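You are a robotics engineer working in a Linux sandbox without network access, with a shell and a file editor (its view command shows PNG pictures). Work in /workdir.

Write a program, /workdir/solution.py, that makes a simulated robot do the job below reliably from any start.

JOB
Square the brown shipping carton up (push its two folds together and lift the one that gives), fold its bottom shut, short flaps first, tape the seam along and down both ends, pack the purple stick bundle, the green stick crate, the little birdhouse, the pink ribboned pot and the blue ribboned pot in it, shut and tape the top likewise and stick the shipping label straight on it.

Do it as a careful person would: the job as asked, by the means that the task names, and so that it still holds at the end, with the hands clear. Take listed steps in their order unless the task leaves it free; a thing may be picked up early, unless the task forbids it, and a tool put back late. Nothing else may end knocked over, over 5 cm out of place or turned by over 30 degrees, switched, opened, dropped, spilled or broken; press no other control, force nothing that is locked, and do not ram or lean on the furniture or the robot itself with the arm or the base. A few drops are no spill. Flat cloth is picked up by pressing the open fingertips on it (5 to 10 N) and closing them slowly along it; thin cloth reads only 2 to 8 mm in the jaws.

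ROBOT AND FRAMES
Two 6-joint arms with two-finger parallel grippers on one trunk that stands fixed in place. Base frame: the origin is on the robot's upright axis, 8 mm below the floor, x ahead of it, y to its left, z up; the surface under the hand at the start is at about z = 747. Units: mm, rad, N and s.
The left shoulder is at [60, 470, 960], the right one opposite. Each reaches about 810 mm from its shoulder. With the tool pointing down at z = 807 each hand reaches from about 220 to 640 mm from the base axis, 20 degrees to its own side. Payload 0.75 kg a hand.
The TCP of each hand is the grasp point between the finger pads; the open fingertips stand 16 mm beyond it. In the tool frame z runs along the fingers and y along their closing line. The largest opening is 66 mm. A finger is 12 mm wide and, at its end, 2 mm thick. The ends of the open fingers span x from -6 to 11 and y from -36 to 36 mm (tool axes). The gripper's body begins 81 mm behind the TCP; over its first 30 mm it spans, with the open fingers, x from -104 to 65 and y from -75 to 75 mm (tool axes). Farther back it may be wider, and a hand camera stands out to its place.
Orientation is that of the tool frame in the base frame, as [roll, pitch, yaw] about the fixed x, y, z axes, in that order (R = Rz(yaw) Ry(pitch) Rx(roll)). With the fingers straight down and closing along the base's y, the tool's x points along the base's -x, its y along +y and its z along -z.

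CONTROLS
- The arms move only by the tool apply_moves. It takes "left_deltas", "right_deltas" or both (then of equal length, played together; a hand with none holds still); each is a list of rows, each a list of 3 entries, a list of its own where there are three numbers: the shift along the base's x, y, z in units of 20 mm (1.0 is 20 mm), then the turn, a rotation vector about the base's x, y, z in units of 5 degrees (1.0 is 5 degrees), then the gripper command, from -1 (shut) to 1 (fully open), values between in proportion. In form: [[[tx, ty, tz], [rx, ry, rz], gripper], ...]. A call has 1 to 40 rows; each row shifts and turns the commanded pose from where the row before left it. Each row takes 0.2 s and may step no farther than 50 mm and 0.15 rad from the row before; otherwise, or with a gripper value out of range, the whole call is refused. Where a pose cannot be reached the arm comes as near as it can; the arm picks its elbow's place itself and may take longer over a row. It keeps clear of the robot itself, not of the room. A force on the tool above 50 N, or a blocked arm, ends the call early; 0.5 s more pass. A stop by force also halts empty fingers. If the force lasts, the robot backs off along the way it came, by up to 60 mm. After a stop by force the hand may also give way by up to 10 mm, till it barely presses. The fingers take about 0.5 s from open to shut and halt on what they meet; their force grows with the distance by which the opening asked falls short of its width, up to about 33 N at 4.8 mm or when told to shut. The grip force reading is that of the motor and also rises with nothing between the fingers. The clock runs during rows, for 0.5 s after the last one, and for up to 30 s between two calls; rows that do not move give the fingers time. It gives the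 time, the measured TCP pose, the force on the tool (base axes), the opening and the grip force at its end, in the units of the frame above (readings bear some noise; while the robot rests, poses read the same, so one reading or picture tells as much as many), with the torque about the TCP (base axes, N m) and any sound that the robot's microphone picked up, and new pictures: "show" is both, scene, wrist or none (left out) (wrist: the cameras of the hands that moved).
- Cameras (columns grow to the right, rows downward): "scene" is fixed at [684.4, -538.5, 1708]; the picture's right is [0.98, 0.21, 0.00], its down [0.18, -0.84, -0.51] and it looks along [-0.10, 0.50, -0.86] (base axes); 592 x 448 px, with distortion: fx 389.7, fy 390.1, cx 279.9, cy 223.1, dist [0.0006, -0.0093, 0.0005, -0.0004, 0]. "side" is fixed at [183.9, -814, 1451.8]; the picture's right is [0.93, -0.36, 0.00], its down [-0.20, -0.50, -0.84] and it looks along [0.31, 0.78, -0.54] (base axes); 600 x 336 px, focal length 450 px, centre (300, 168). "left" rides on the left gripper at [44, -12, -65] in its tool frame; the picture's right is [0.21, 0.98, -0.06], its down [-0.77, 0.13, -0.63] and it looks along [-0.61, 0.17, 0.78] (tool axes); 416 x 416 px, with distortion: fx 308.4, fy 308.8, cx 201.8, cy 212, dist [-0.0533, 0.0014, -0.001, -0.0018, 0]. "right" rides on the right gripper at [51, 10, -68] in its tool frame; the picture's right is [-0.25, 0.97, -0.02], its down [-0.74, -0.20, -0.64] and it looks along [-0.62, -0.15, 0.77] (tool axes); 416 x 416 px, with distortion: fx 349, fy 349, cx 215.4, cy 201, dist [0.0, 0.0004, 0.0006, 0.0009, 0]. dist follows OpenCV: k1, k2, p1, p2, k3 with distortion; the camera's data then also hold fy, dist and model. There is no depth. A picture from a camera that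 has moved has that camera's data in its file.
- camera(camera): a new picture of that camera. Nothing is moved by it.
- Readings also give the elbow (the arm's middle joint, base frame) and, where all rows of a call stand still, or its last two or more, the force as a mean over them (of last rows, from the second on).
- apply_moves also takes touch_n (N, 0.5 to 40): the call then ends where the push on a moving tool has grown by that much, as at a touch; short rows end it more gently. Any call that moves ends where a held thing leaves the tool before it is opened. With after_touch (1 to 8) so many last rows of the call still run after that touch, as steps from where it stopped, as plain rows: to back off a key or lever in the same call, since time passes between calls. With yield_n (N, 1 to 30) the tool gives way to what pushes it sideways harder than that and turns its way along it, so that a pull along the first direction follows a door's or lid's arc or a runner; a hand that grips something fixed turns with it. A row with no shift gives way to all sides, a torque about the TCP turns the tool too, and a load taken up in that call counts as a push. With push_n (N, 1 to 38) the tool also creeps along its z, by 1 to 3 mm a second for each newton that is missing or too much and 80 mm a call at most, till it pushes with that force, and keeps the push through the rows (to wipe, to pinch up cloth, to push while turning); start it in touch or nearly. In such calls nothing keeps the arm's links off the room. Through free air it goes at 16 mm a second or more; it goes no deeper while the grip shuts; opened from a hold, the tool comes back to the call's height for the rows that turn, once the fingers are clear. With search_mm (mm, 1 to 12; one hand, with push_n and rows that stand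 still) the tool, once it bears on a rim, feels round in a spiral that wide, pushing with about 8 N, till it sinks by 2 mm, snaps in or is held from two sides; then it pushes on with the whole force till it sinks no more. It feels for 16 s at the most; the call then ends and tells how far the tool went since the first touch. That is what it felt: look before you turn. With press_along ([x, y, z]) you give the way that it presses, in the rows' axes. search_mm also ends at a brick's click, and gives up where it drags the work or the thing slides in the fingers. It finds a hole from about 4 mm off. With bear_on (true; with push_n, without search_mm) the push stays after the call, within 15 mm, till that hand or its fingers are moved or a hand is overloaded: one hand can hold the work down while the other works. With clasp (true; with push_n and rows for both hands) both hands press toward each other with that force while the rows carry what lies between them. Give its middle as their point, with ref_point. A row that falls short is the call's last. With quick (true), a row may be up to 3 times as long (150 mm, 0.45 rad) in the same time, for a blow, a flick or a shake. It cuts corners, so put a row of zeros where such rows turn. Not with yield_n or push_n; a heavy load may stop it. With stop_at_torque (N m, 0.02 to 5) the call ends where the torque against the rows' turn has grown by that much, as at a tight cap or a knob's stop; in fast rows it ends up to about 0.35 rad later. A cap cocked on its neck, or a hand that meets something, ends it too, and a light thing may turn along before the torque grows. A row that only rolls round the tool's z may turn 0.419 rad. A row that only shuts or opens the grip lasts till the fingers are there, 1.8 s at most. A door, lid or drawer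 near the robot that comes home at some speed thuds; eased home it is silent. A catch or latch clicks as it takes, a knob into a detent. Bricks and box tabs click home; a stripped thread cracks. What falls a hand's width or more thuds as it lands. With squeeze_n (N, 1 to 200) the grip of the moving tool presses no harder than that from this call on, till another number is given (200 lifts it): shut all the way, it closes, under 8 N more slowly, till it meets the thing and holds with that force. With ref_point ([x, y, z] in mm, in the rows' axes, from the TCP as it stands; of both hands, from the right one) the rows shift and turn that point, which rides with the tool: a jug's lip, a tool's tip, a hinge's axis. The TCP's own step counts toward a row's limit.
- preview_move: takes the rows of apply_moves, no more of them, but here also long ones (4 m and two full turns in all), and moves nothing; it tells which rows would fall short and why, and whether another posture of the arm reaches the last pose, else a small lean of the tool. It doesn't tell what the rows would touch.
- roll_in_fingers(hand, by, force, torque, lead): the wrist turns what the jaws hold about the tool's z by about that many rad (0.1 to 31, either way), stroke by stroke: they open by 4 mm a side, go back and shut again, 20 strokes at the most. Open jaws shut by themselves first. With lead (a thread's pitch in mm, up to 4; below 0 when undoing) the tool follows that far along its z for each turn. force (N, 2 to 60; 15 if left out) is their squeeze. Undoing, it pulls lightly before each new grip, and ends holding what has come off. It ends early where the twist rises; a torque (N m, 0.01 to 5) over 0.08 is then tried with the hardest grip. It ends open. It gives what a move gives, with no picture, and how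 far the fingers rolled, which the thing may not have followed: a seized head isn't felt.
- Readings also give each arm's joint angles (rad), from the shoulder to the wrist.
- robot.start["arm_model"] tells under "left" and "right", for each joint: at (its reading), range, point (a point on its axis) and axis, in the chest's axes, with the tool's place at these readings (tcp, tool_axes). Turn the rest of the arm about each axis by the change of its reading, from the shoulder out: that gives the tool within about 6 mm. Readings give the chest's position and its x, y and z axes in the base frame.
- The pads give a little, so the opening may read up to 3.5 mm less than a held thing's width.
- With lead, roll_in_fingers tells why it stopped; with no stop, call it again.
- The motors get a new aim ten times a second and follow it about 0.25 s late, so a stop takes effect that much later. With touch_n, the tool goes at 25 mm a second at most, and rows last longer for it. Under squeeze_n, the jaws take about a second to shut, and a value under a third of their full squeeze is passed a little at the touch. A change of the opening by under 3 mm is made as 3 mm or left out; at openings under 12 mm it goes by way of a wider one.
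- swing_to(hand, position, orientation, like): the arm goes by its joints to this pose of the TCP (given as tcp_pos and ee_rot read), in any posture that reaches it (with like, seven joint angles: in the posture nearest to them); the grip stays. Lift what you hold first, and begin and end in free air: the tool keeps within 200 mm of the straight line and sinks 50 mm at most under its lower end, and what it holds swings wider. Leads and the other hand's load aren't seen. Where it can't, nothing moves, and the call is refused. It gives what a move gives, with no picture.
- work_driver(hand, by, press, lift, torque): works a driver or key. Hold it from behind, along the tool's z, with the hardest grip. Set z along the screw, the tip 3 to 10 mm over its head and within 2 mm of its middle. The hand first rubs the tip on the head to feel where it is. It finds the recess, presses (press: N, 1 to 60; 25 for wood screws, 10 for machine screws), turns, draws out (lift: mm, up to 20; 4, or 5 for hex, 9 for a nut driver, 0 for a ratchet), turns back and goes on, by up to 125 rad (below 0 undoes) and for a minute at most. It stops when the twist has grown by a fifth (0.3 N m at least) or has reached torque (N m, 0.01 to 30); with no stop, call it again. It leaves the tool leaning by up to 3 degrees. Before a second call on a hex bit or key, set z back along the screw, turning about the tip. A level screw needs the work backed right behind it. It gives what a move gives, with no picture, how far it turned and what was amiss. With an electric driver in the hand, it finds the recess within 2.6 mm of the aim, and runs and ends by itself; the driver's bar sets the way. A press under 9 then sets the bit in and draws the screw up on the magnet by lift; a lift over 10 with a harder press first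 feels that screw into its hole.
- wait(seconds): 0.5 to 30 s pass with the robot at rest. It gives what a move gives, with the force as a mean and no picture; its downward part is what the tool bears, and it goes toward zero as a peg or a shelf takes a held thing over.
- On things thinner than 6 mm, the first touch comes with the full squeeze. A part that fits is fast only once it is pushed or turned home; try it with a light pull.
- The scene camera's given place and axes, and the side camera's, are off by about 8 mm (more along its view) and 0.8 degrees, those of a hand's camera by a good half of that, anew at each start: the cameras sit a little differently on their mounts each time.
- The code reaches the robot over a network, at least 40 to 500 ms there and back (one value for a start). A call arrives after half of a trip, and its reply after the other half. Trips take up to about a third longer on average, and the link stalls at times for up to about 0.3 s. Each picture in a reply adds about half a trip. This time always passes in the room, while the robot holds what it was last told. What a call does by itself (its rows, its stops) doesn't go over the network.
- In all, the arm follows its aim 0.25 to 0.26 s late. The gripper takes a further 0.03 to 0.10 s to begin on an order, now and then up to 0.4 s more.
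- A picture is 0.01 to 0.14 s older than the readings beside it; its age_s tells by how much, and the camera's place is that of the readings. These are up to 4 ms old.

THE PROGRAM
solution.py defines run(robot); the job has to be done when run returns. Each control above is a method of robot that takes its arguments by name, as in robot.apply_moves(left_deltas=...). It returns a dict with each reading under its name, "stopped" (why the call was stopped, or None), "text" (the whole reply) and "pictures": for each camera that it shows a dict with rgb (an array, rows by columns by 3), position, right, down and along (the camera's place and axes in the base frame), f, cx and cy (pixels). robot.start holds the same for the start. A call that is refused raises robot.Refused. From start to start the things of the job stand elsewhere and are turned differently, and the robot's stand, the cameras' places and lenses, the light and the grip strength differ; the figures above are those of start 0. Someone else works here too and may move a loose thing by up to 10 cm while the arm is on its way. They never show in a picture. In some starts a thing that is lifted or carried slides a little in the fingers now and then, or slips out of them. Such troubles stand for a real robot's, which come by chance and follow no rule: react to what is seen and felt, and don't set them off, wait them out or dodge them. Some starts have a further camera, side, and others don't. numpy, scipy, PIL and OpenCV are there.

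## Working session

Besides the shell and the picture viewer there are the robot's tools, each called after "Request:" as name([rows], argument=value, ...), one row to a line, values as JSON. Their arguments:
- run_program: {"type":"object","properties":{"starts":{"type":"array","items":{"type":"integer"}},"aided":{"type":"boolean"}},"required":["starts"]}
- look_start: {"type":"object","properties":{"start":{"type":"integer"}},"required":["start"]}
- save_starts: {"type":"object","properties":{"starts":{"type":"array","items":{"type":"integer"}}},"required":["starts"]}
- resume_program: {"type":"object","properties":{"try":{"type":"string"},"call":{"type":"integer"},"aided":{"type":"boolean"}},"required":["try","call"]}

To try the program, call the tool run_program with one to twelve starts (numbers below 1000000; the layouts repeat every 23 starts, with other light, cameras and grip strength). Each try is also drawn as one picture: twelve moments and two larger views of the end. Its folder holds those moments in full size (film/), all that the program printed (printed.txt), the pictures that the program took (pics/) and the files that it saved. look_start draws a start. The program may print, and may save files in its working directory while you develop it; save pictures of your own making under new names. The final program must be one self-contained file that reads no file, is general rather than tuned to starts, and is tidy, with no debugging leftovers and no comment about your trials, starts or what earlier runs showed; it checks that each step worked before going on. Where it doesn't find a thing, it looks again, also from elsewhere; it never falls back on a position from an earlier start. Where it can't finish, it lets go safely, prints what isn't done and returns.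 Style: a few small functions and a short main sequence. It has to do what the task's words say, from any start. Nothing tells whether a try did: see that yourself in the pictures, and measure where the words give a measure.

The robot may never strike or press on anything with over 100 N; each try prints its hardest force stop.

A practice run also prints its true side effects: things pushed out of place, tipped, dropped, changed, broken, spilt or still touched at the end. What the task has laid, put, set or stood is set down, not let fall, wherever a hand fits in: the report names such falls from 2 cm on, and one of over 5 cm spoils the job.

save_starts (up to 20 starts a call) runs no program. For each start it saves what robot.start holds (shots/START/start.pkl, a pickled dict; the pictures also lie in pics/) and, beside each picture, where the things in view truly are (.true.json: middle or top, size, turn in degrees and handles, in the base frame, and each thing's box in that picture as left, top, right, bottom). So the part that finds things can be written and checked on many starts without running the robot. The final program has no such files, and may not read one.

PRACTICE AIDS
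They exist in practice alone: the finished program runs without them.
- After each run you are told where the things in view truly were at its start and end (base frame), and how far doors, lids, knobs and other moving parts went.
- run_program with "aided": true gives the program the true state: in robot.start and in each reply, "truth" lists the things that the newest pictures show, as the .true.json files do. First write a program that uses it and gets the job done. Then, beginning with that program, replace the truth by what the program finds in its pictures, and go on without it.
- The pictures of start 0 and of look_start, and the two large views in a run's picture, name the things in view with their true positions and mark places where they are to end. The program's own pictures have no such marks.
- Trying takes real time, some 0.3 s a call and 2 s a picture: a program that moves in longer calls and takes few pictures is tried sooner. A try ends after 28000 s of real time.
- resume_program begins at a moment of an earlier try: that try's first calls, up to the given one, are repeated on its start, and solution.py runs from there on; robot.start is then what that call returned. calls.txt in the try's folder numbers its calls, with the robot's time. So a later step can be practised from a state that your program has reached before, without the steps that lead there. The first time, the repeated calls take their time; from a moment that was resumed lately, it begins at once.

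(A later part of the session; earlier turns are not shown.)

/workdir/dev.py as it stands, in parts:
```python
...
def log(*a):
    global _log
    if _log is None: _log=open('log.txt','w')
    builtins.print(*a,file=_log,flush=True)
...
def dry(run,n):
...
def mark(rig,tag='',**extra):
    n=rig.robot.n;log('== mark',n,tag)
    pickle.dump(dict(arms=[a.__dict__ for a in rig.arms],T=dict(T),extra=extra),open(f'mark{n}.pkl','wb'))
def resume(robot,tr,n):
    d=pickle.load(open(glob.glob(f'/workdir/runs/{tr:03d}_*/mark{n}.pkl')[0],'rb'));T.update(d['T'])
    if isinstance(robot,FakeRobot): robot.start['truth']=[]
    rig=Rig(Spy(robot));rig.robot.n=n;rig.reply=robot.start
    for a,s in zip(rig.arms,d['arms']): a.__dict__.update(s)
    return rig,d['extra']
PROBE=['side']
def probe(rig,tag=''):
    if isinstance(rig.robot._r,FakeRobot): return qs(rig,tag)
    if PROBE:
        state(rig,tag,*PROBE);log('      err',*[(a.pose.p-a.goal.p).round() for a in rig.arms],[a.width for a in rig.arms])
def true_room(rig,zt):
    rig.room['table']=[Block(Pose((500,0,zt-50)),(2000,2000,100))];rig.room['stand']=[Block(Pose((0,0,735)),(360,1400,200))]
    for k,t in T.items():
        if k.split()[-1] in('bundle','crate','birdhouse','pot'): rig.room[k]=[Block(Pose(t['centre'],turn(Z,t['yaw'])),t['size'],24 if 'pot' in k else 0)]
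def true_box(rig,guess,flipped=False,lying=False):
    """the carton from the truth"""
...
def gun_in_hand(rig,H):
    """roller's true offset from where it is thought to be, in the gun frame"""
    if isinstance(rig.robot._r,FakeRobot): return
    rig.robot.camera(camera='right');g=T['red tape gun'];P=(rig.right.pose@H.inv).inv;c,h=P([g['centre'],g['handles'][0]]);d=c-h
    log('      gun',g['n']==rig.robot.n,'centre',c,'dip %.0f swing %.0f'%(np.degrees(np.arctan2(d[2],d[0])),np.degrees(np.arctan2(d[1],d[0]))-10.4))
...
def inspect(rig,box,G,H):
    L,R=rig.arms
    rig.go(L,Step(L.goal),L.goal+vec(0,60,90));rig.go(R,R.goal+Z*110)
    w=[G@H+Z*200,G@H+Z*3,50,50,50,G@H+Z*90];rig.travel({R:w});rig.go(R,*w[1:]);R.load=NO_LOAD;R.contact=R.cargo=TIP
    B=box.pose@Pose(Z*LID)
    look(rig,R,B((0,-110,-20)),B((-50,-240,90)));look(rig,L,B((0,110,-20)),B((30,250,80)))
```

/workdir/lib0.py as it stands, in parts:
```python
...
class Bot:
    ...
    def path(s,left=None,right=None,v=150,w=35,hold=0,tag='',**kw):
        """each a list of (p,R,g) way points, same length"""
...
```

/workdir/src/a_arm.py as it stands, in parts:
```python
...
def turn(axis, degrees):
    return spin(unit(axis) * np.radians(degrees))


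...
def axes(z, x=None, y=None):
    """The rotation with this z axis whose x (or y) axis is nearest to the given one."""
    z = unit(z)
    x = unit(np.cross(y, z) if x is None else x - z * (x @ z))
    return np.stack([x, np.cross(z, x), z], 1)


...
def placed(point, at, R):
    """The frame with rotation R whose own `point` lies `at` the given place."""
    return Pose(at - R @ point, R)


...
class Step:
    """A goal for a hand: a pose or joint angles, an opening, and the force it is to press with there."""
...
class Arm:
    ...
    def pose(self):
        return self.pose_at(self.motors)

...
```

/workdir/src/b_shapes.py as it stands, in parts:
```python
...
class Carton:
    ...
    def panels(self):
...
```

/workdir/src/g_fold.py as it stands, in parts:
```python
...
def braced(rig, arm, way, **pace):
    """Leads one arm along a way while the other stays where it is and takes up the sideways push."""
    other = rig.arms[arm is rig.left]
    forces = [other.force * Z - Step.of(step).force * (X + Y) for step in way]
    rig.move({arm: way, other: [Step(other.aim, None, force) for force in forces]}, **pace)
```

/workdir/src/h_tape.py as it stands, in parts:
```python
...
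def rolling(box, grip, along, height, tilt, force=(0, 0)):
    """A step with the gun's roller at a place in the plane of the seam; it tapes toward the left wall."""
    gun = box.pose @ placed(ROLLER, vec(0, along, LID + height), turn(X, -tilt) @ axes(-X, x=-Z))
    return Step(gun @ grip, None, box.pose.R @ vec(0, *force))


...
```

```bash
cd /workdir && cat src/c_rig.py src/f_square.py
```

```text
# ---------------------------------------------------------------- moving

FAST = {"speed": 220, "rate": 55}


class Rig:
    """The robot with both arms, moved in true poses."""

    def __init__(self, robot):
        self.robot, self.room = robot, {}
        self.left, self.right = self.arms = Arm("left", robot.start), Arm("right", robot.start)

    def note(self, reply):
        self.reply = reply
        for arm in self.arms:
            arm.read(reply)
        return reply

    def play(self, tracks):
        """Runs lists of (joint angles, opening, force), one entry a row; an arm without a list keeps its aim."""
        count, done = len(next(iter(tracks.values()))), 0
        tracks = {arm: tracks.get(arm, [arm.row] * count) for arm in self.arms}
        while done < count:
            rows = {arm.name + "_deltas": [arm.rows_to(*entry) for entry in track[done:done + 40]]
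                    for arm, track in tracks.items()}
            stopped = self.note(self.robot.apply_moves(**rows))["stopped"]
            if not stopped:
                done += 40
                continue
            for arm in self.arms:
                arm.restart()
            if "left the tool" not in stopped:
                raise Trouble(stopped)
            done = min(done + int(re.search(r"\d+|$", stopped)[0] or 40) - 1, count - 1)

    def move(self, ways, speed=130, rate=32):
        """Leads each arm through its list of steps, poses, joint angles or openings, in time with the other."""
        tracks = {arm: [arm.row] for arm in ways}
        for stage in zip(*ways.values()):
            stage = dict(zip(ways, map(Step.of, stage)))
            seconds = max(arm.seconds(tracks[arm][-1], step, speed, rate) for arm, step in stage.items())
            for arm, step in stage.items():
                tracks[arm] += arm.leg(tracks[arm][-1], step, max(1, int(np.ceil(seconds / ROW_SECONDS - 0.01))))
        self.play(self.smooth(tracks))

    @staticmethod
    def smooth(tracks, most=0.22):
        """Splits the rows in which a joint would turn too far."""
        out = {arm: [] for arm in tracks}
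        for k in range(1, len(next(iter(tracks.values())))):
            parts = int(max(np.abs(t[k][0] - t[k - 1][0]).max() for t in tracks.values()) / most) + 1
            for arm, t in tracks.items():
                out[arm] += [(q, *t[k][1:]) for q in np.linspace(t[k - 1][0], t[k][0], parts + 1)[1:]]
        return out

    def go(self, arm, *way, **pace):
        self.move({arm: way}, **pace)

    def settle(self, *arms, within=1.5):
        """In free air, trims the commands until the hands are at their aims."""
        for _ in range(4):
            off = [arm for arm in arms if np.linalg.norm(arm.pose.p - arm.goal.p) > within]
            if not off:
                return
            for arm in off:
                arm.correct()
            self.play({arm: [arm.row] for arm in off})

    def swing(self, arm):
        """Tells the robot the arm's command and posture outright, where rows only tell changes."""
        self.note(self.robot.swing_to(hand=arm.name, position=arm.command.p.tolist(),
                                      orientation=Rotation.from_matrix(arm.command.R).as_euler("xyz").tolist(),
                                      like=np.insert(arm.aim * arm.signs, 2, 0).tolist()))
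        arm.sure = True

    def blocks(self, *without):
        return [block for name, blocks in self.room.items() if name not in without for block in blocks]

    def leeway(self, arm, way, *without):
        """The least room along a way, in mm: to the things around, and to the arm's limits at 100 mm a radian."""
        points, opening = [], arm.grip
        for step in map(Step.of, way):
            opening = opening if step.grip is None else step.grip
            if step.to is not None:
                points.append(step.to(hand_points(opening)))
        room = clearance(np.vstack(points), self.blocks(*without))
        return min(room, 100 * arm.posture(way)[0]) if room > -15 else room - 100

    def route(self, arm, q):
        """A posture between the arm's present one and q, raised until the way by it is clear."""
        points = np.vstack([hand_points(arm.grip), arm.cargo])
        options = []
        for lift in (0, 0.15, 0.3, 0.5, 0.7, 0.9):
            vias = [arm.aim + (q - arm.aim) * part - vec(0, lift, 0, 0, 0, 0) for part in (0.2, 0.8)]
            way = np.vstack([np.linspace(a, b, n)[1:] for a, b, n in zip([arm.aim] + vias, vias + [q], (4, 9, 4))])
            room = clearance(np.vstack([arm.pose_at(k)(points) for k in way[1:-2]]), self.blocks())
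            options.append((min(room, 35) - lift, vias))
        return max(options, key=lambda option: option[0])[1] + [q]

    def travel(self, ways):
        """Takes the arms through free air to the first steps of their ways, in postures that suit the rest."""
        for arm, way in ways.items():
            room, q = arm.posture(way)
            if room < -0.12:
                raise Trouble(f"the {arm.name} arm cannot reach its work")
            route = self.route(arm, q)
            if q[4] * arm.aim[4] < 0:
                self.flip_wrist(arm, route.pop(0), route[0])
            self.go(arm, *[Step(via, Step.of(way[0]).grip) for via in route], **FAST)
            if not arm.sure or np.abs(arm.motors - q).max() > 0.8:
                self.swing(arm)
        self.settle(*ways)

    def flip_wrist(self, arm, before, after):
        """Bends the wrist the other way between two postures; rows cannot lead it through straight."""
        middle = (before + after) / 2
        middle[4] = 0.2 * np.sign(arm.aim[4])
        before[4] = np.sign(middle[4]) * max(abs(before[4]), 0.2)
        after[4] = -np.sign(middle[4]) * max(abs(after[4]), 0.2)
        self.go(arm, before, middle, **FAST)
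        arm.aim = middle * (1, 1, 1, 1, -1, 1)
        arm.command = forward(arm.aim)[0] + arm.mount
        self.swing(arm)


# ---------------------------------------------------------------- squaring and turning the carton

def pad(side, opening=OPEN):
    """The end of one finger's pad, in the tool frame."""
    return TIP + Y * side * opening / 2


def by_arm(rig, pairs):
    return dict(zip(rig.arms, zip(*pairs)))


NAIL = vec(8, 0, 16)
FLAT, HELD = (2, 0, 17, 8), (110, 41, 55, 55, 4)
SQUARING = [(40, 0, 17, 8, 9), (60, 1, 18, 8, 6.5), (75, 6, 24, 8, 5), (90, 14, 30, 10, 5), (107, 26, 36, 14, 5),
            (125, 42, 42, 30, 5), (140, 52, 48, 45, 5), HELD]


def squeeze(flat, plan, opened, tipped, left_lean, right_lean, force, gap=0, lifts=(0, 0)):
    """Steps for both hands that push the carton's two folds together while it is opened by so many degrees."""
    *spots, slide = plan
    foot = Y * (slide * (1 - np.cos(np.radians(min(opened, 75)))) / 0.74 - 120) + Z * CARD
    left = foot + turn(X, tipped) @ Y * 240 + X * spots[0]
    right = foot - turn(X, tipped - opened) @ Y * 170 + X * spots[1]
    push = flat.R @ unit(left - right) * force
    return [Step(flat @ placed(NAIL, fold + vec(0, side * gap, lift), turn(X, -side * tilt) @ turn(Z, 90 * side) @ DOWN),
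                 16, -side * push) for side, fold, tilt, lift in zip((1, -1), (left, right), (left_lean, right_lean), lifts)]


def break_open(rig, flat, plan, height):
    """Pushes the folds together and lifts the right one; tells whether the carton gave.

    It gives only if the fingertips bear on the creases themselves, so their heights are taken from the table."""
    def hands(*row):
        return by_arm(rig, [squeeze(flat, plan, *row)])

    def nails():
        return np.array([flat.inv(arm.pose(NAIL)) for arm in rig.arms])

    rig.travel(by_arm(rig, [squeeze(flat, plan, *row) for row in [(*FLAT, 0, 9, (100, 100)), (*FLAT, 0), *SQUARING]]))
    rig.move(hands(*FLAT, 0, 9, (12, 6)), speed=90)
    rig.settle(*rig.arms)
    rig.move({arm: [Step(way[0].to, None, -3 * Z)] for arm, way in hands(*FLAT, 0, 9, (-4, -12)).items()}, speed=25)
    wanted = nails()[:, 2] + (0.3, height)
    lifts = wanted - (CARD, CARD + 6)
    for _ in range(4):
        rig.move(hands(*FLAT, 0, 9, lifts), speed=25)
        rig.move(hands(*FLAT, 3, 0, lifts), speed=25)
        miss = nails()[:, 2] - wanted;log('miss',miss,wanted)
        if np.abs(miss).max() < 0.9:
            break
        lifts -= miss
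    rig.move(hands(*FLAT, 8, 0, lifts))
    flat_span = np.linalg.norm(np.diff(nails(), axis=0));log('span',flat_span)
    if flat_span > 398:
        for row in ((5, 12), (8, 18), (15, 16), (27, 12)):
            rig.move(hands(row[0], *FLAT[1:], row[1], 0, lifts), speed=30);probe(rig,row)
        log('span',np.linalg.norm(np.diff(nails(), axis=0)))
        if 6 < flat_span - np.linalg.norm(np.diff(nails(), axis=0)) < 24:
            return True
    rig.move(hands(*FLAT, 4, 0, lifts), speed=50)
    rig.move(hands(*FLAT, 0, 12, (5, 5)))
    rig.move(hands(*FLAT, 0, 12, (100, 100)))
    return False


def upending(box, place, slant, along, roll):
    """The way of a hand that takes the lying tube by its uppermost bottom flap and stands it at a place."""
    grip = box.pose.inv @ box.flap(BACK, -8) @ placed(TIP, vec(0, along, 52), turn(X, slant) @ axes(-Z, y=X * roll))
    first, last = (Pose((*pose.p[:2], place.p[2] + rise), pose.R) for pose, rise in ((box.pose, 20), (place, 25)))
    carry = [first.toward(last, part) + Z * 30 * np.sin(np.pi * part) for part in np.linspace(0, 1, 5)]
    before, after = (pose @ grip @ Pose(-Z * 60) for pose in (box.pose, place))
    return [Step(before, 50), box.pose @ grip, 0, 0, 0, 0, *[pose @ grip for pose in carry], place @ grip + -Z * 2,
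            50, 50, 50, after]


def clasp(arm, axle, pitch, force=0, gap=0, spread=34):
    """A step that sets both fingertips of a hand on an end wall, where the frame's y axis pierces it."""
    at = Y * arm.side * (HALF_LENGTH + CARD / 2 + gap)
    R = turn(X, arm.side * pitch) @ axes(-arm.side * Y, -Z)
    return Step(axle @ placed(TIP - X * 6 * np.sign(pitch), at + Z * 6 * np.sign(pitch), R), spread,
                -arm.side * axle.R[:, 1] * force)


def tumble(rig, start, end, roll, pitches, height):
    """Clasps the carton between the hands and rolls it about the axle between them from one frame to the other."""
    def hands(*rows):
        return {arm: [clasp(arm, *row) for row in rows] for arm in rig.arms}

    first, last = (Pose((*frame.p[:2], height), frame.R) for frame in (start, end))
    level = last @ Pose(R=turn(Y, -roll))
    carry = [(first.toward(level, part) @ Pose(R=turn(Y, roll * part)), 0, 9) for part in np.linspace(0, 1, 10)]
    carry = [(first, pitches[0], 9), *carry, (last, pitches[1], 9), (end + Z * 12, pitches[1], 9)]
    rig.travel(hands((start + Z * 90, pitches[0], 0, 45), *carry, (end, pitches[1], 0, 25)))
    rig.move(hands((start, pitches[0], 0, 18)))
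    rig.settle(*rig.arms)
    rig.move(hands((start, pitches[0]), (start, pitches[0], 9)), speed=30);probe(rig,'clasp')
    for row in carry:
        rig.move(hands(row), speed=80, rate=25);probe(rig,'carry')
    rig.move(hands((end + -Z * 2, pitches[1], 9), (end, pitches[1]), (end, pitches[1], 0, 25)), speed=30)
    rig.move(hands((end + Z * 80, pitches[1], 0, 45)))
```

```bash
cd /workdir && cat src/g_fold.py src/h_tape.py dev.py
```

```text
# ---------------------------------------------------------------- folding the flaps

def on_flap(box, side, roll, angle, opening, lean=0, force=0, slant=0, along=0, reach=73):
    """A step with the outer fingertip on a flap; the hand leans outward, and is slanted along the hinge."""
    flap = box.flap(side, angle)
    R = box.wall(side).R @ turn(Y, lean) @ turn(X, -slant) @ axes(-Z, y=X * roll)
    finger = pad(roll, max(opening, CARD)) + X * roll * np.clip(slant / 6, -6, 6)
    return Step(placed(finger, flap((CARD / 2, along, reach)), R), opening, -flap.R[:, 0] * force)


def raised(step, height, opening=None):
    return Step(step.to + Z * height, step.grip if opening is None else opening)


def tucking(found, box, side, slant, roll):
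    """The way of a hand that pinches a short flap, squares the tube at its place, folds the flap in and leaves."""
    pinch = on_flap(found, side, roll, found.upper[side], 0, slant=slant)
    rows = [(0, 0, 0, 0), (15, 0, 0, 0), (17, 30, 0, 2), (28, 34, 3, 3), (45, 34, 10, 4), (65, 26, 20, 5),
            (85, 16, 27, 5), (103, 16, 25, 6), (95, 16, 25, 5), (70, 16, 20, 0)]
    way = [on_flap(box, side, roll, *row, np.interp(row[0], (25, 85), (slant, 0))) for row in rows]
    return [raised(pinch, 45, 45), raised(pinch, 0, 45), 0, 0, 0, *way,
            raised(on_flap(box, side, roll, 50, 16, 20, 0, slant), 62)]


def forking(box, roll):
    """The way of a hand that holds the left flap down with one finger while its jaws bend the back flap over it."""
    def fork(angle, opening, reach, force=0):
        grip = placed(TIP, vec(0, 64, reach), turn(X, -50) @ axes(-Z, y=X * roll))
        return Step(box.flap(BACK, angle) @ grip, opening, -Z * force)

    return [fork(*row) for row in [(0, 56, 108), (0, 56, 50), (0, 56, 5, 5), (0, 14, 5, 5), (22, 11, 6, 5), (44, 11, 9, 5)]]


def closing_front(box, roll):
    """The way of a hand that pushes the front flap shut, opposite the other hand, bears on it and leaves."""
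    rows = [(angle, np.interp(angle, (-5, 15, 90), (0, 4.5, 10))) for angle in np.linspace(-15, 90, 8)]
    way = [on_flap(box, FRONT, roll, angle, 0, 35, force, 25, -22, 62) for angle, force in rows + [(90, 18), (90, 0)]]
    return [raised(way[0], 50), *way, raised(way[-1], 80)]


def closing_back(box, roll):
    """The way of a hand from the fork until its open jaws stand across the seam, a fingertip on each long flap."""
    rows = [(15, 20, -20, 0, 50, 62, 12), (5, OPEN, 0, 0, 50, 62, 14), (8, OPEN, 0, 0, 50, 62, 62)]
    rows += [(angle, OPEN, 6, 3 + angle / 12, 50, 62, 66 - angle / 8) for angle in (25, 45, 60, 75, 88)]
    return [on_flap(box, BACK, roll, *row) for row in rows + [(90, OPEN, 0, 24, 50, 62, 54)]]


def braced(rig, arm, way, **pace):
    """Leads one arm along a way while the other stays where it is and takes up the sideways push."""
    other = rig.arms[arm is rig.left]
    forces = [other.force * Z - Step.of(step).force * (X + Y) for step in way]
    rig.move({arm: way, other: [Step(other.aim, None, force) for force in forces]}, **pace)


# ---------------------------------------------------------------- taping

ROLLER, ROLLER_RADIUS = vec(140, -50, 0), 13


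def gun_grip(dip, roll):
    return placed(TIP, vec(-37, -17, -8), turn(Y, dip - 90) @ axes(-Z, X * roll))


def rolling(box, grip, along, height, tilt, force=(0, 0)):
    """A step with the gun's roller at a place in the plane of the seam; it tapes toward the left wall."""
    gun = box.pose @ placed(ROLLER, vec(0, along, LID + height), turn(X, -tilt) @ axes(-X, x=-Z))
    return Step(gun @ grip, None, box.pose.R @ vec(0, *force))


def taping(box, grip):
    rows = [(-170, -45, -30), (-137, -45, -30), (-137, 0, -30), (-124, 13, -25), (-60, 13, 0), (60, 13, 10), (124, 13, 40),
            (137, 0, 45), (137, -50, 45), (160, -50, 35)]
    return [rolling(box, grip, *row) for row in rows]
"""practice helpers: loads src/*.py into one namespace, adds logging and truth"""
import sys,glob,pickle,builtins,time,traceback
for _f in sorted(glob.glob('/workdir/src/*.py')): exec(compile(open(_f).read(),_f,'exec'))
np.set_printoptions(precision=1,suppress=True,linewidth=200)
_log=None
def log(*a):
    global _log
    if _log is None: _log=open('log.txt','w')
    builtins.print(*a,file=_log,flush=True)
DOWN=axes(-Z,-X)
T={}
HALT=[1]
class Halt(Exception): pass
def halting(f):
    def g(robot):
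        try: f(robot)
        except (Halt,Trouble) as e: log('HALT',repr(e),[l.lineno for l in traceback.extract_tb(e.__traceback__)])
    return g
class Spy:
    def __init__(s,robot): s._r=robot;s.start=robot.start;s.Refused=robot.Refused;s.n=0;s.upd(robot.start);s.last=robot.start
    def upd(s,r):
        for x in r.get('truth') or []: T[x['name'].replace('brown shipping carton ','').replace('brown shipping ','')]=dict(x,n=s.n)
    def __getattr__(s,k):
        def f(**kw):
            try: r=getattr(s._r,k)(**kw)
            except s.Refused as e: log('REFUSED',k,e,np.degrees(kw.get('like',0)),[np.degrees(s.last[a+'_joint angles']) for a in('left','right')],s.last['text'][-600:]);raise
            s.n+=1;s.upd(r)
            if 'clock' in r: s.last=r
            if r.get('stopped'):
                log('!! STOP call',s.n,r['stopped'][:110])
                if HALT and 'force' in r['stopped']: raise Halt()
            for l in r['text'].split('\n'):
                if any(w in l.lower() for w in('sound','heard','thud','click','micro','short','reach')): log('  ~',s.n,l[:150])
            if k=='camera': pickle.dump(dict(pic=r['pictures'][kw['camera']],read={a:b for a,b in s.last.items() if a not in('pictures','arm_model','truth')},T=dict(T)),open(f"c{s.n:03d}_{kw['camera']}.pkl",'wb'))
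            return r
        return f
def short(k): return ''.join(w[0] for w in k.split())
def state(rig,tag='',*pics):
    for p in pics: rig.robot.camera(camera=p)
    c=T.get('carton',{});n=rig.robot.n
    log('##',n,tag,[int(x) for x in c.get('centre',[])],c.get('yaw'),c.get('tilt'),'' if c.get('n')==n else '?',' '.join(f"{short(k)}={v['now']:.0f}{'' if v['n']==n else '?'}" for k,v in sorted(T.items(),key=lambda kv:kv[0].split()[1:]+kv[0].split()) if 'now' in v))
def rep(rig,tag='',*arms):
    for a in arms or rig.arms:
        log('  ',rig.robot.n,tag,a.name,a.pose.p,'err',a.pose.p-a.goal.p,'dq',np.degrees(a.motors-a.aim),'w',a.width,'F',rig.robot.last[a.name+'_contact_force'])
CAL={(19,'left'):([.4,-.6,0,-1.8,-1,2.2],[-.7,1.2,-4.3]),(19,'right'):([.2,.4,-.7,-.8,1.1,1.],[1.9,0,-1.0]),(5,'left'):([.7,.4,-.3,-2.2,.9,3],[4.3,2.1,1.7]),(5,'right'):([.2,0,.1,-1.5,3.4,-.4],[11.7,3.3,.4]),(3,'left'):([-1.1,.1,.1,3.7,1.7,-1.2],[7.4,-3.1,.4]),(3,'right'):([1,.2,-.1,-3.1,1.1,-1.3],[4.9,2,1.9])}
def setup(robot,s=None):
    rig=Rig(Spy(robot))
    for a in rig.arms:
        if s is not None: a.offsets=np.radians(CAL[s,a.name][0]);a.shift=vec(*CAL[s,a.name][1])
        if robot.start[a.name+'_grip_force']>15: a.grip=0
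    return rig
class FakeRobot:
    """kinematics only"""
    class Refused(Exception): pass
    def __init__(s,n):
        import json
        s.start=pickle.load(open(f'/workdir/shots/{n}/start.pkl','rb'));tr=[]
        for f in sorted(glob.glob(f'/workdir/shots/{n}/pics/*.true.json')):
            d=json.load(open(f));tr+=d if isinstance(d,list) else d['things']
        s.start['truth']=tr;s.fake=True
    def __getattr__(s,k):
        return lambda **kw:dict(s.start,stopped=None,text='',truth=[])
def dry(run,n):
    import os;os.makedirs('/tmp/dry',exist_ok=True);os.chdir('/tmp/dry')
    def note(self,reply):
        self.reply=reply
        for a in self.arms: a.motors=a.aim.copy()
        return reply
    def swing(self,arm): arm.sure=True
    Rig.note=note;Rig.swing=swing
    try: run(FakeRobot(n))
    finally: print(open('log.txt').read())
def qs(rig,tag=''): log('   q',tag,*[np.degrees(a.aim).round() for a in rig.arms])
def thing(k): 
    t=T[k];log('   T',k,t['n'],t['centre'],t.get('yaw'),t.get('tilt'),t.get('handles',''),t.get('foot_top_z'))
def mark(rig,tag='',**extra):
    n=rig.robot.n;log('== mark',n,tag)
    pickle.dump(dict(arms=[a.__dict__ for a in rig.arms],T=dict(T),extra=extra),open(f'mark{n}.pkl','wb'))
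def resume(robot,tr,n):
    d=pickle.load(open(glob.glob(f'/workdir/runs/{tr:03d}_*/mark{n}.pkl')[0],'rb'));T.update(d['T'])
    if isinstance(robot,FakeRobot): robot.start['truth']=[]
    rig=Rig(Spy(robot));rig.robot.n=n;rig.reply=robot.start
    for a,s in zip(rig.arms,d['arms']): a.__dict__.update(s)
    return rig,d['extra']
PROBE=['side']
def probe(rig,tag=''):
    if isinstance(rig.robot._r,FakeRobot): return qs(rig,tag)
    if PROBE:
        state(rig,tag,*PROBE);log('      err',*[(a.pose.p-a.goal.p).round() for a in rig.arms],[a.width for a in rig.arms])
def true_room(rig,zt):
    rig.room['table']=[Block(Pose((500,0,zt-50)),(2000,2000,100))];rig.room['stand']=[Block(Pose((0,0,735)),(360,1400,200))]
    for k,t in T.items():
        if k.split()[-1] in('bundle','crate','birdhouse','pot'): rig.room[k]=[Block(Pose(t['centre'],turn(Z,t['yaw'])),t['size'],24 if 'pot' in k else 0)]
def true_box(rig,guess,flipped=False,lying=False):
    """the carton from the truth"""
    if isinstance(rig.robot._r,FakeRobot): b=guess
    else:
        rig.robot.camera(camera='scene');rig.robot.camera(camera='side');n=rig.robot.n
        names=['back wall','left wall','carton','right wall'];fl=['back','left','front','right']
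        if flipped: names[0],names[2]=names[2],names[0];fl[0],fl[2]=fl[2],fl[0]
        w=max((k for k in names if k!='carton' and k in T),key=lambda k:T[k]['n']);sh=(T[w]['now']-90)*(1 if w=='back wall' else -1)*(-1 if flipped else 1)
        ang=lambda e:[T.get(f'{f} {e} flap',{}).get('now',0) for f in fl]
        up,lo=(ang('top'),ang('bottom')) if flipped else (ang('bottom'),ang('top'))
        mk=lambda p:Carton(Pose(guess.pose.p+vec(p[0],p[1],0),turn(Z,p[2])@guess.pose.R),sh,up,lo)
        def res(p):
            b=mk(p);r=[b.wall(i).p-T[k]['centre'] for i,k in enumerate(names) if k in T and T[k]['n']>=n-1]
            for e,nm in((1,'top' if flipped else 'bottom'),(-1,'bottom' if flipped else 'top')):
                r+=[b.flap(i,0,e).p-T[k]['pivot'] for i,k in enumerate(f'{f} {nm} flap' for f in fl) if k in T and T[k]['n']>=n-1]
            return np.ravel(r)
        r=least_squares(res,[0.1,0.1,0.1]);b=mk(r.x);log('   box moved',r.x,'res',np.abs(r.fun).max().round(1),'yaw',round(b.pose.yaw),b.pose.p,'shear',round(sh),b.upper)
    rig.room['carton']=b.panels();return b
def pick(rig,a,f,*opts):
    o=sorted([(round(float(rig.leeway(a,f(*p),'carton'))),p) for p in product(*opts)],reverse=True,key=lambda x:min(x[0],15));log(a.name,o[:4]);return f(*o[0][1])
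def steps(rig,ways,**k):
    for st in zip(*ways.values()): rig.move({a:[s] for a,s in zip(ways,st)},**k);probe(rig)
def true_gun(rig,s=19):
    import an12
    g=T.get('red tape gun') or an12.truth(s)['red tape gun'];return Pose(g['centre'],turn(Z,g['yaw']))
def gun_in_hand(rig,H):
    """roller's true offset from where it is thought to be, in the gun frame"""
    if isinstance(rig.robot._r,FakeRobot): return
    rig.robot.camera(camera='right');g=T['red tape gun'];P=(rig.right.pose@H.inv).inv;c,h=P([g['centre'],g['handles'][0]]);d=c-h
    log('      gun',g['n']==rig.robot.n,'centre',c,'dip %.0f swing %.0f'%(np.degrees(np.arctan2(d[2],d[0])),np.degrees(np.arctan2(d[1],d[0]))-10.4))
def look(rig,arm,at,frm,tag='look',s=19):
    p=pickle.load(open(f'/workdir/shots/{s}/start.pkl','rb'));a=Arm(arm.name,p);p=p['pictures'][arm.name]
    mount=a.told.inv@Pose(p['position'],np.array([p['right'],p['down'],p['along']]).T)
    w=pick(rig,arm,lambda r:[Step(Pose(frm,axes(at-frm,x=vec(1,.1,.2))@turn(Z,r))@mount.inv,66)],range(0,360,30))
    rig.travel({arm:w});state(rig,tag,arm.name)
def inspect(rig,box,G,H):
    L,R=rig.arms
    rig.go(L,Step(L.goal),L.goal+vec(0,60,90));rig.go(R,R.goal+Z*110)
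    w=[G@H+Z*200,G@H+Z*3,50,50,50,G@H+Z*90];rig.travel({R:w});rig.go(R,*w[1:]);R.load=NO_LOAD;R.contact=R.cargo=TIP
    B=box.pose@Pose(Z*LID)
    look(rig,R,B((0,-110,-20)),B((-50,-240,90)));look(rig,L,B((0,110,-20)),B((30,250,80)))
```

```bash
cd /workdir && ls tmp runs | head -150; cat tmp/fold_test.py tmp/tape1.py tmp/tape2.py; cat show.sh last.sh hands.sh
```

```text
runs:
003_start19
004_start19
005_start19
005_start3
005_start5
006_start19
007_start19
008_start19
009_start19
010_start19
011_start19
012_start19
013_start19
014_start19
015_start19
016_start19
017_start19
018_start19
019_start19
020_start19
021_start19
022_start19
023_start19
024_start19
025_start19
026_start19
027_start19
028_start19
029_start19
030_start19
031_start19
032_start19
033_start19
034_start19
035_start19
036_start19
037_start19
038_start19
039_start19
040_start19
041_start19
042_start19
043_start19
044_start19
045_start19
046_start19
047_start19
048_start19
049_start19
050_start19
051_start19
052_start19
053_start19
054_start19
055_start19

tmp:
a.png
b.png
fits.pkl
fold_test.py
m.png
m1.png
m2.png
tape1.py
tape2.py
import sys; sys.path.insert(0,'/workdir')
from dev import *
PROBE[:]=['side','scene']
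@halting
def run(robot):
    rig,e=resume(robot,46,81);L,R=rig.arms;zt=735;true_room(rig,zt);b=e['b'];rig.room['carton']=b.panels()
    box=Carton(Pose((400,-45,zt+136),turn(Z,38)))
    w={a:pick(rig,a,lambda *p:tucking(b,box,side,*p),(0,15,-15,30,-30),(1,-1)) for a,side in((L,LEFT),(R,RIGHT))};off=w[R][-2:]
    rig.travel(w);rig.move({a:x[1:2] for a,x in w.items()},speed=60);rig.settle(L,R);rig.move({a:x[2:-2] for a,x in w.items()},speed=60);probe(rig,'tucked')
    rig.go(L,*w[L][-2:]);box=true_box(rig,box).but(shear=0)
    mark(rig,box=box,zt=zt,off=off)
    w=forking(box,1);w2=closing_back(box,1);log(L.posture(w+w2))
    rig.travel({L:w+w2});steps(rig,{L:w[2:]},speed=60)
    rig.go(R,*off);probe(rig,'R off')
    w=pick(rig,R,lambda r:closing_front(box,r),(1,-1));log(w[0].to.R[:,0])
    rig.travel({R:w});[(braced(rig,R,[x],speed=60),probe(rig)) for x in w[1:-2]];mark(rig,box=box,zt=zt)
    [(braced(rig,L,[x],speed=60),probe(rig)) for x in w2];rig.go(R,*w[-2:]);probe(rig,'held');b=true_box(rig,box);mark(rig,box=b,zt=zt)
if __name__=='__main__': dry(run,19)
import sys; sys.path.insert(0,'/workdir')
from dev import *
PROBE[:]=['side','scene']
def aside(box,lift,force):
    return Step(box.pose@placed(vec(6,0,16),vec(57,45,LID+lift),turn(Z,-60)@turn(X,-50)@axes(-Z,y=X)),OPEN,-Z*force)
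@halting
def run(robot):
    rig,e=resume(robot,51,181);L,R=rig.arms;zt=735;true_room(rig,zt);box=e['box'];rig.room['carton']=box.panels()
    G=true_gun(rig)
    fetch=lambda H:[Step(G@H+Z*70,50),G@H,0,0,0,0,G@H+Z*200]
    for d,r in product((90,75,60,50),(1,-1)): H=gun_grip(d,r);log(d,r,round(rig.leeway(R,fetch(H))),round(rig.leeway(R,taping(box,H))))
    H=gun_grip(90,1);w=fetch(H);rig.travel({R:w});rig.go(R,w[1],speed=60);rig.settle(R);rig.go(R,*w[2:6]);gun_in_hand(rig,H)
    R.load=(.3,H.inv((10,0,0)));R.contact=H.inv(ROLLER);R.cargo=H.inv(grid((-150,30,150),(-60,60),(-28,28)));rig.go(R,w[-1]);gun_in_hand(rig,H)
    rig.travel({R:[rolling(box,H,-185,30,-30)]+taping(box,H)});gun_in_hand(rig,H)
    rig.go(R,rolling(box,H,-175,-48,-30),rolling(box,H,-150,-48,-30));rig.settle(R);mark(rig,box=box,zt=zt,G=G,H=H)
    def roll(rows):
        for r in rows: braced(rig,R,[rolling(box,H,*r)],speed=40);probe(rig,r);gun_in_hand(rig,H)
    roll([(-136,-48,-30,(6,0)),(-136,-25,-30,(6,0)),(-136,-2,-30,(6,0)),(-132,9,-30,(4,-4)),(-122,13,-28,(0,-6)),(-100,13,-15,(0,-8)),(-50,13,0,(0,-8)),(20,13,0,(0,-8))])
    mark(rig,box=box,zt=zt,G=G,H=H)
    rig.go(L,Step(L.goal),L.goal+Z*30,aside(box,30,0),aside(box,0,0),aside(box,0,20),speed=60);probe(rig,'aside');mark(rig,box=box,zt=zt,G=G,H=H)
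    roll([(70,13,15,(0,-8)),(122,13,35,(0,-6)),(132,9,40,(-4,-4)),(136,-2,42,(-6,0)),(136,-25,42,(-6,0)),(136,-50,42,(-6,0))])
    mark(rig,box=box,zt=zt,G=G,H=H)
if __name__=='__main__': dry(run,19)
import sys; sys.path.insert(0,'/workdir')
from dev import *
PROBE[:]=['side','scene']
def aside(box,lift,force):
    return Step(box.pose@placed(vec(6,0,16),vec(57,45,LID+lift),turn(Z,-60)@turn(X,-50)@axes(-Z,y=X)),OPEN,-Z*force)
@halting
def run(robot):
    rig,e=resume(robot,53,202);L,R=rig.arms;zt=735;true_room(rig,zt);box,G,H=e['box'],e['G'],e['H'];rig.room['carton']=box.panels()
    def roll(rows):
        for r in rows: rig.go(R,rolling(box,H,*r),speed=35);probe(rig,r);log('    roller',box.pose.inv(R.pose(R.contact))-Z*LID)
        gun_in_hand(rig,H);mark(rig,box=box,zt=zt,G=G,H=H)
    roll([(-138,-48,-30,(3,0)),(-138,-25,-30,(3,3)),(-138,0,-30,(3,3)),(-138,24,-30,(0,2)),(-118,24,-30,(1,1)),(-116,15,-28,(1,-6)),(-90,15,-15,(3,-7)),(-50,15,0,(3,-7)),(15,15,0,(3,-7))])
    rig.go(L,Step(L.goal),L.goal+Z*30,aside(box,30,0),aside(box,0,0),aside(box,0,20),speed=60);probe(rig,'aside');mark(rig,box=box,zt=zt,G=G,H=H)
    roll([(70,15,15,(3,-7)),(116,15,35,(3,-6)),(130,15,40,(2,0)),(145,12,42,(2,0)),(145,-10,42,(0,-2)),(136,-12,42,(-3,-2)),(136,-30,42,(-3,-3)),(136,-55,42,(-3,-3))])
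    roll([(136,-55,30,(-3,-3)),(140,-55,20,(-3,-3)),(170,-55,20)])
if __name__=='__main__': dry(run,19)
d=${D:-$(sh last.sh)}; sed 's/[bflr][bt]f=-\?0?\? //g; s/ dq \[[^]]*\]//; s/\. / /g; s/\.\]/]/g; s/  */ /g' $d/log.txt | tr '\n' '@' | sed 's/@ err/ err/g' | tr '@' '\n' | sed "s, [lr]w=[0-9]*?\?,,g; s, [bflr][bt]f=-\?[012]?\? , ,g; s, [bflr][bt]f=-\?[012]?\? , ,g" | cut -c1-190; cp $d/film.png tmp/m.png
ls -td /workdir/runs/*/ | head -1
d=${D:-$(sh last.sh)}; python3 mont.py tmp/m.png ${2:-4} 1 $(ls $d/pics/*_left.png $d/pics/*_right.png | grep -v /000_ | sort | tail -${1:-2})
```

View /workdir/start0/pics/000_scene.png

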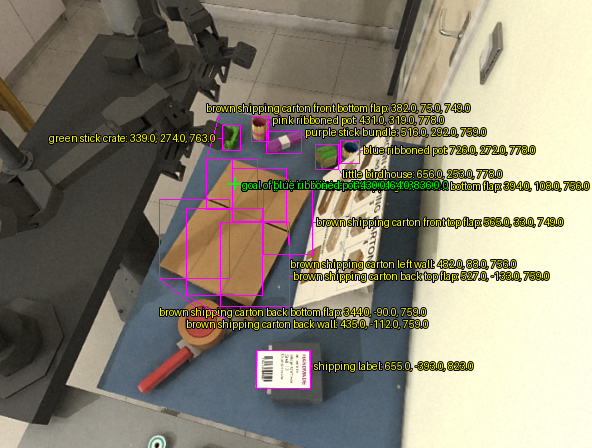

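View /workdir/runs/055_start19/film.png

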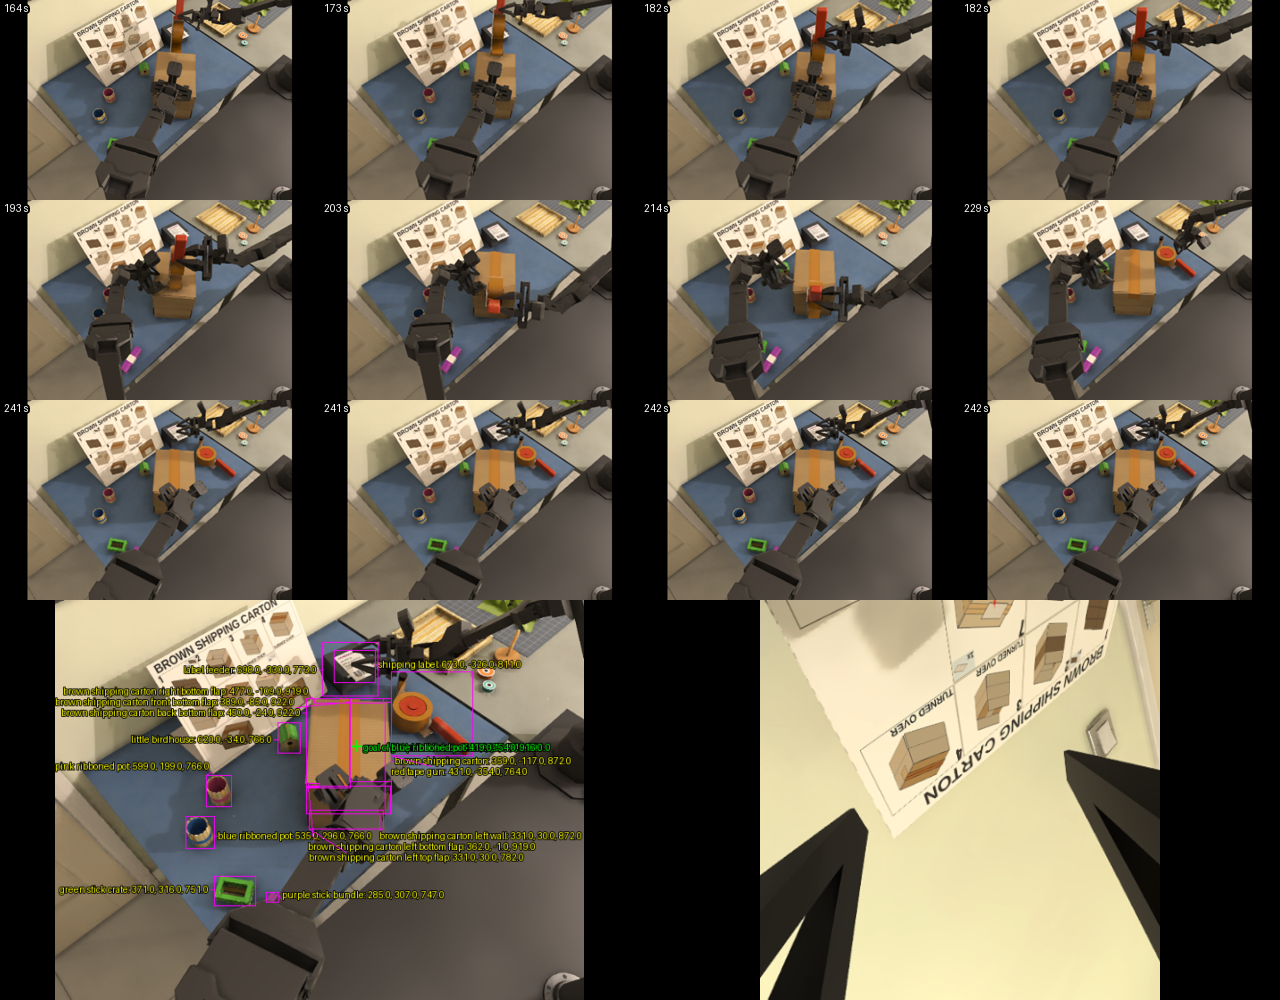

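```bash
cd /workdir && cat solution.py; cat runs/055_start19/log.txt | tail -30; cat an12.py cam.py zoom.py mont.py; ls runs/044_start19 | head -30
```

```text
import sys; sys.path.insert(0,'/workdir')
from dev import *
@halting
def run(robot):
    rig,e=resume(robot,54,268);L,R=rig.arms;zt=735;true_room(rig,zt);box,G,H=e['box'],e['G'],e['H'];rig.room['carton']=box.panels()
    inspect(rig,box,G,H);box=true_box(rig,box);mark(rig,box=box)
if __name__=='__main__': dry(run,19)
right [(24, (0,)), (23, (30,)), (23, (60,)), (24, (90,))]
## 284 look [359, -117, 872] -44.0 90  bbf=90 fbf=90 lbf=90 rbf=90 btf=0? ftf=-0? ltf=-1? rtf=0 bw=91 lw=89 rw=89
left [(25, (0,)), (24, (30,)), (24, (60,)), (23, (90,))]
## 288 look [359, -117, 872] -44.0 90  bbf=90 fbf=90 lbf=90 rbf=90? btf=0? ftf=-0? ltf=-1 rtf=0 bw=91? lw=89 rw=89
   box moved [13.9 -8.5  1.9] res 1.5 yaw 46 [419.5 -54.6 871. ] shear 1 [90.3 90.  90.2 90. ]
== mark 290 
from dev import *
import json
def truth(s):
    T={}
    for f in glob.glob(f'/workdir/shots/{s}/pics/*.true.json'):
        d=json.load(open(f))
        for t in (d if isinstance(d,list) else d['things']): T[t['name'].replace('brown shipping carton ','').replace('brown shipping ','')]=t
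    return T
def blocks(T):
    out={}
    for k,t in T.items():
        if k.split()[-1] in('bundle','crate','birdhouse','pot'): out[k]=Block(Pose(t['centre'],turn(Z,t['yaw'])),t['size'],24 if 'pot' in k else 0)
    if 'red tape gun' in T:
        g=T['red tape gun'];G=Pose(g['centre'],turn(Z,g['yaw']))
        out['roll']=Block(G@Pose((30,7,0)),(110,110,56),55);out['handle']=Block(G@Pose((-93,-17,0)),(120,24,34));out['nose']=Block(G@Pose((112,-33,0),turn(Z,-32)),(92,36,56),12)
    return out
if __name__=='__main__':
  for s in range(23):
    T=truth(s);c=T['carton'];F=Pose((*c['centre'][:2],c['foot_top_z'][0]),turn(Z,c['yaw']+90));b=list(blocks(T).values())
    l=[clearance((F@placed(TIP,vec(a,128,1),turn(X,-8)@DOWN))(hand_points(0)),b) for a in(-38,0,38)]
    r=[clearance((F@placed(vec(0,-33,16),vec(a,-296,3),turn(X,16)@DOWN))(hand_points(66)),b) for a in(-38,0,38)]
    g=T.get('red tape gun',{});lb=T.get('shipping label',{})
    print(s,len(b),F.p,round(F.yaw),'L',np.round(l),'R',np.round(r),'gun',g.get('centre'),g.get('yaw'),'label',lb.get('centre'),lb.get('yaw'),{k[:5]:t['tilt'] for k,t in T.items() if t.get('tilt')})
import numpy as np,cv2
def project(p,P):
    P=np.asarray(P,float);d=P-np.asarray(p['position'])
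    z=d@np.asarray(p['along']);x=d@np.asarray(p['right'])/z;y=d@np.asarray(p['down'])/z
    if 'dist' in p:
        k1,k2,p1,p2,k3=p['dist'];r=x*x+y*y;s=1+k1*r+k2*r*r+k3*r**3
        x,y=x*s+2*p1*x*y+p2*(r+2*x*x),y*s+p1*(r+2*y*y)+2*p2*x*y
    return np.stack([p['cx']+p['f']*x,p['cy']+p.get('fy',p['f'])*y],-1)
def ortho(p,z,x0=100,x1=1000,y0=-700,y1=600,res=2):
    X,Y=np.meshgrid(np.arange(x1,x0,-res),np.arange(y1,y0,-res),indexing='ij')
    uv=project(p,np.stack([X,Y,np.full(X.shape,z)],-1)).astype(np.float32)
    return cv2.remap(p['rgb'],uv[...,0],uv[...,1],cv2.INTER_LINEAR)
"""zoom.py cam radius x y z [calls...]: crops of the newest try about a point"""
import sys,glob,pickle,subprocess,os,numpy as np,cv2
from cam import project
d=os.environ.get('D') or subprocess.getoutput('sh last.sh');cam=sys.argv[1];r=float(sys.argv[2]);P=np.array(sys.argv[3:6],float);out=[]
for c in cam.split(','):
  for f in sorted(glob.glob(d+f'/c*_{c}.pkl'),key=lambda f:int(f.split('/c')[-1].split('_')[0])):
    n=f.split('/c')[-1].split('_')[0]
    if sys.argv[6:] and str(int(n)) not in sys.argv[6:]: continue
    p=pickle.load(open(f,'rb'))['pic'];u,v=project(p,P);s=200/(r*p['f']/np.linalg.norm(P-p['position']))
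    im=cv2.warpAffine(p['rgb'][...,::-1],np.array([[s,0,200-s*u],[0,s,200-s*v]]),(400,400),flags=cv2.INTER_CUBIC);cv2.putText(im,n,(3,14),0,.5,(0,255,255));out.append(im)
k=min(4,len(out));out+=[out[0]*0]*(-len(out)%k)
cv2.imwrite('tmp/m.png',np.vstack([np.hstack(out[i:i+k]) for i in range(0,len(out),k)]))
import sys,cv2,numpy as np
def mont(files,cols,out,scale=1.0,label=True):
    ims=[]
    for f in files:
        im=cv2.imread(f) if isinstance(f,str) else f
        im=cv2.resize(im,None,fx=scale,fy=scale,interpolation=cv2.INTER_CUBIC if scale>1 else cv2.INTER_AREA)
        if label and isinstance(f,str): cv2.putText(im,f[-28:],(3,12),0,0.4,(0,255,255),1)
        ims.append(im)
    h=max(i.shape[0] for i in ims);w=max(i.shape[1] for i in ims)
    rows=(len(ims)+cols-1)//cols
    M=np.zeros((rows*h,cols*w,3),np.uint8)
    for k,i in enumerate(ims): M[k//cols*h:k//cols*h+i.shape[0],k%cols*w:k%cols*w+i.shape[1]]=i
    cv2.imwrite(out,M)
if __name__=='__main__':
    mont(sys.argv[4:],int(sys.argv[2]),sys.argv[1],float(sys.argv[3]))
c019_side.pkl
c021_side.pkl
c023_side.pkl
c025_side.pkl
c027_side.pkl
c029_side.pkl
c031_side.pkl
c033_side.pkl
c035_side.pkl
c037_side.pkl
c039_side.pkl
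c041_side.pkl
c043_side.pkl
c045_side.pkl
c047_side.pkl
c049_side.pkl
c050_scene.pkl
c051_side.pkl
c059_side.pkl
c061_side.pkl
c063_side.pkl
c065_side.pkl
c067_side.pkl
c069_side.pkl
c071_side.pkl
c073_side.pkl
c075_side.pkl
c077_side.pkl
c079_side.pkl
c081_side.pkl
```

```bash
cd /workdir && cat > solution.py <<'E'
import sys; sys.path.insert(0,'/workdir')
from dev import *
PROBE[:]=['side']
def aside(box,lift,force):
    return Step(box.pose@placed(vec(6,0,16),vec(57,45,LID+lift),turn(Z,-60)@turn(X,-50)@axes(-Z,y=X)),OPEN,-Z*force)
@halting
def run(robot):
    rig,e=resume(robot,53,202);L,R=rig.arms;zt=735;true_room(rig,zt);box,G,H=e['box'],e['G'],e['H'];rig.room['carton']=box.panels()
    def roll(rows):
        for r in rows: braced(rig,R,[rolling(box,H,*r)],speed=35);probe(rig,r);log('    roller',box.pose.inv(R.pose(R.contact))-Z*LID)
        gun_in_hand(rig,H);mark(rig,box=box,zt=zt,G=G,H=H)
    roll([(-136,-48,-30,(4.5,0)),(-136,-25,-30,(4.5,2)),(-136,0,-30,(3,2)),(-136,22,-30,(0,2)),(-118,22,-30,(1,1)),(-116,15,-28,(1,-6)),(-90,15,-15,(2,-7)),(-50,15,0,(2,-7)),(15,15,0,(2,-7))])
    rig.go(L,Step(L.goal),L.goal+Z*30,aside(box,30,0),aside(box,0,0),aside(box,0,20),speed=60);probe(rig,'aside');mark(rig,box=box,zt=zt,G=G,H=H)
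    roll([(70,15,15,(2,-7)),(116,15,40,(2,-6)),(130,15,48,(2,0)),(147,12,52,(2,0)),(147,-10,55,(0,-2)),(136,-12,55,(-4,-2)),(136,-25,55,(-4,-2)),(136,-35,55,(-4,-2)),(136,-45,55,(-4,-2)),(136,-55,55,(-4,-2))])
    roll([(136,-55,42,(-3,-3)),(170,-55,42)])
    inspect(rig,box,G,H);box=true_box(rig,box);mark(rig,box=box)
if __name__=='__main__': dry(run,19)
E
python3 solution.py | tail -5
```

```text
## 231 look [343, -106, 872] -46.0 90 ? bbf=90? fbf=90? lbf=90? rbf=90? btf=-2? ftf=0? ltf=-1? rtf=0? bw=91? lw=89? rw=89?
left [(25, (0,)), (24, (30,)), (24, (60,)), (23, (90,))]
## 233 look [343, -106, 872] -46.0 90 ? bbf=90? fbf=90? lbf=90? rbf=90? btf=-2? ftf=0? ltf=-1? rtf=0? bw=91? lw=89? rw=89?
== mark 233 
```

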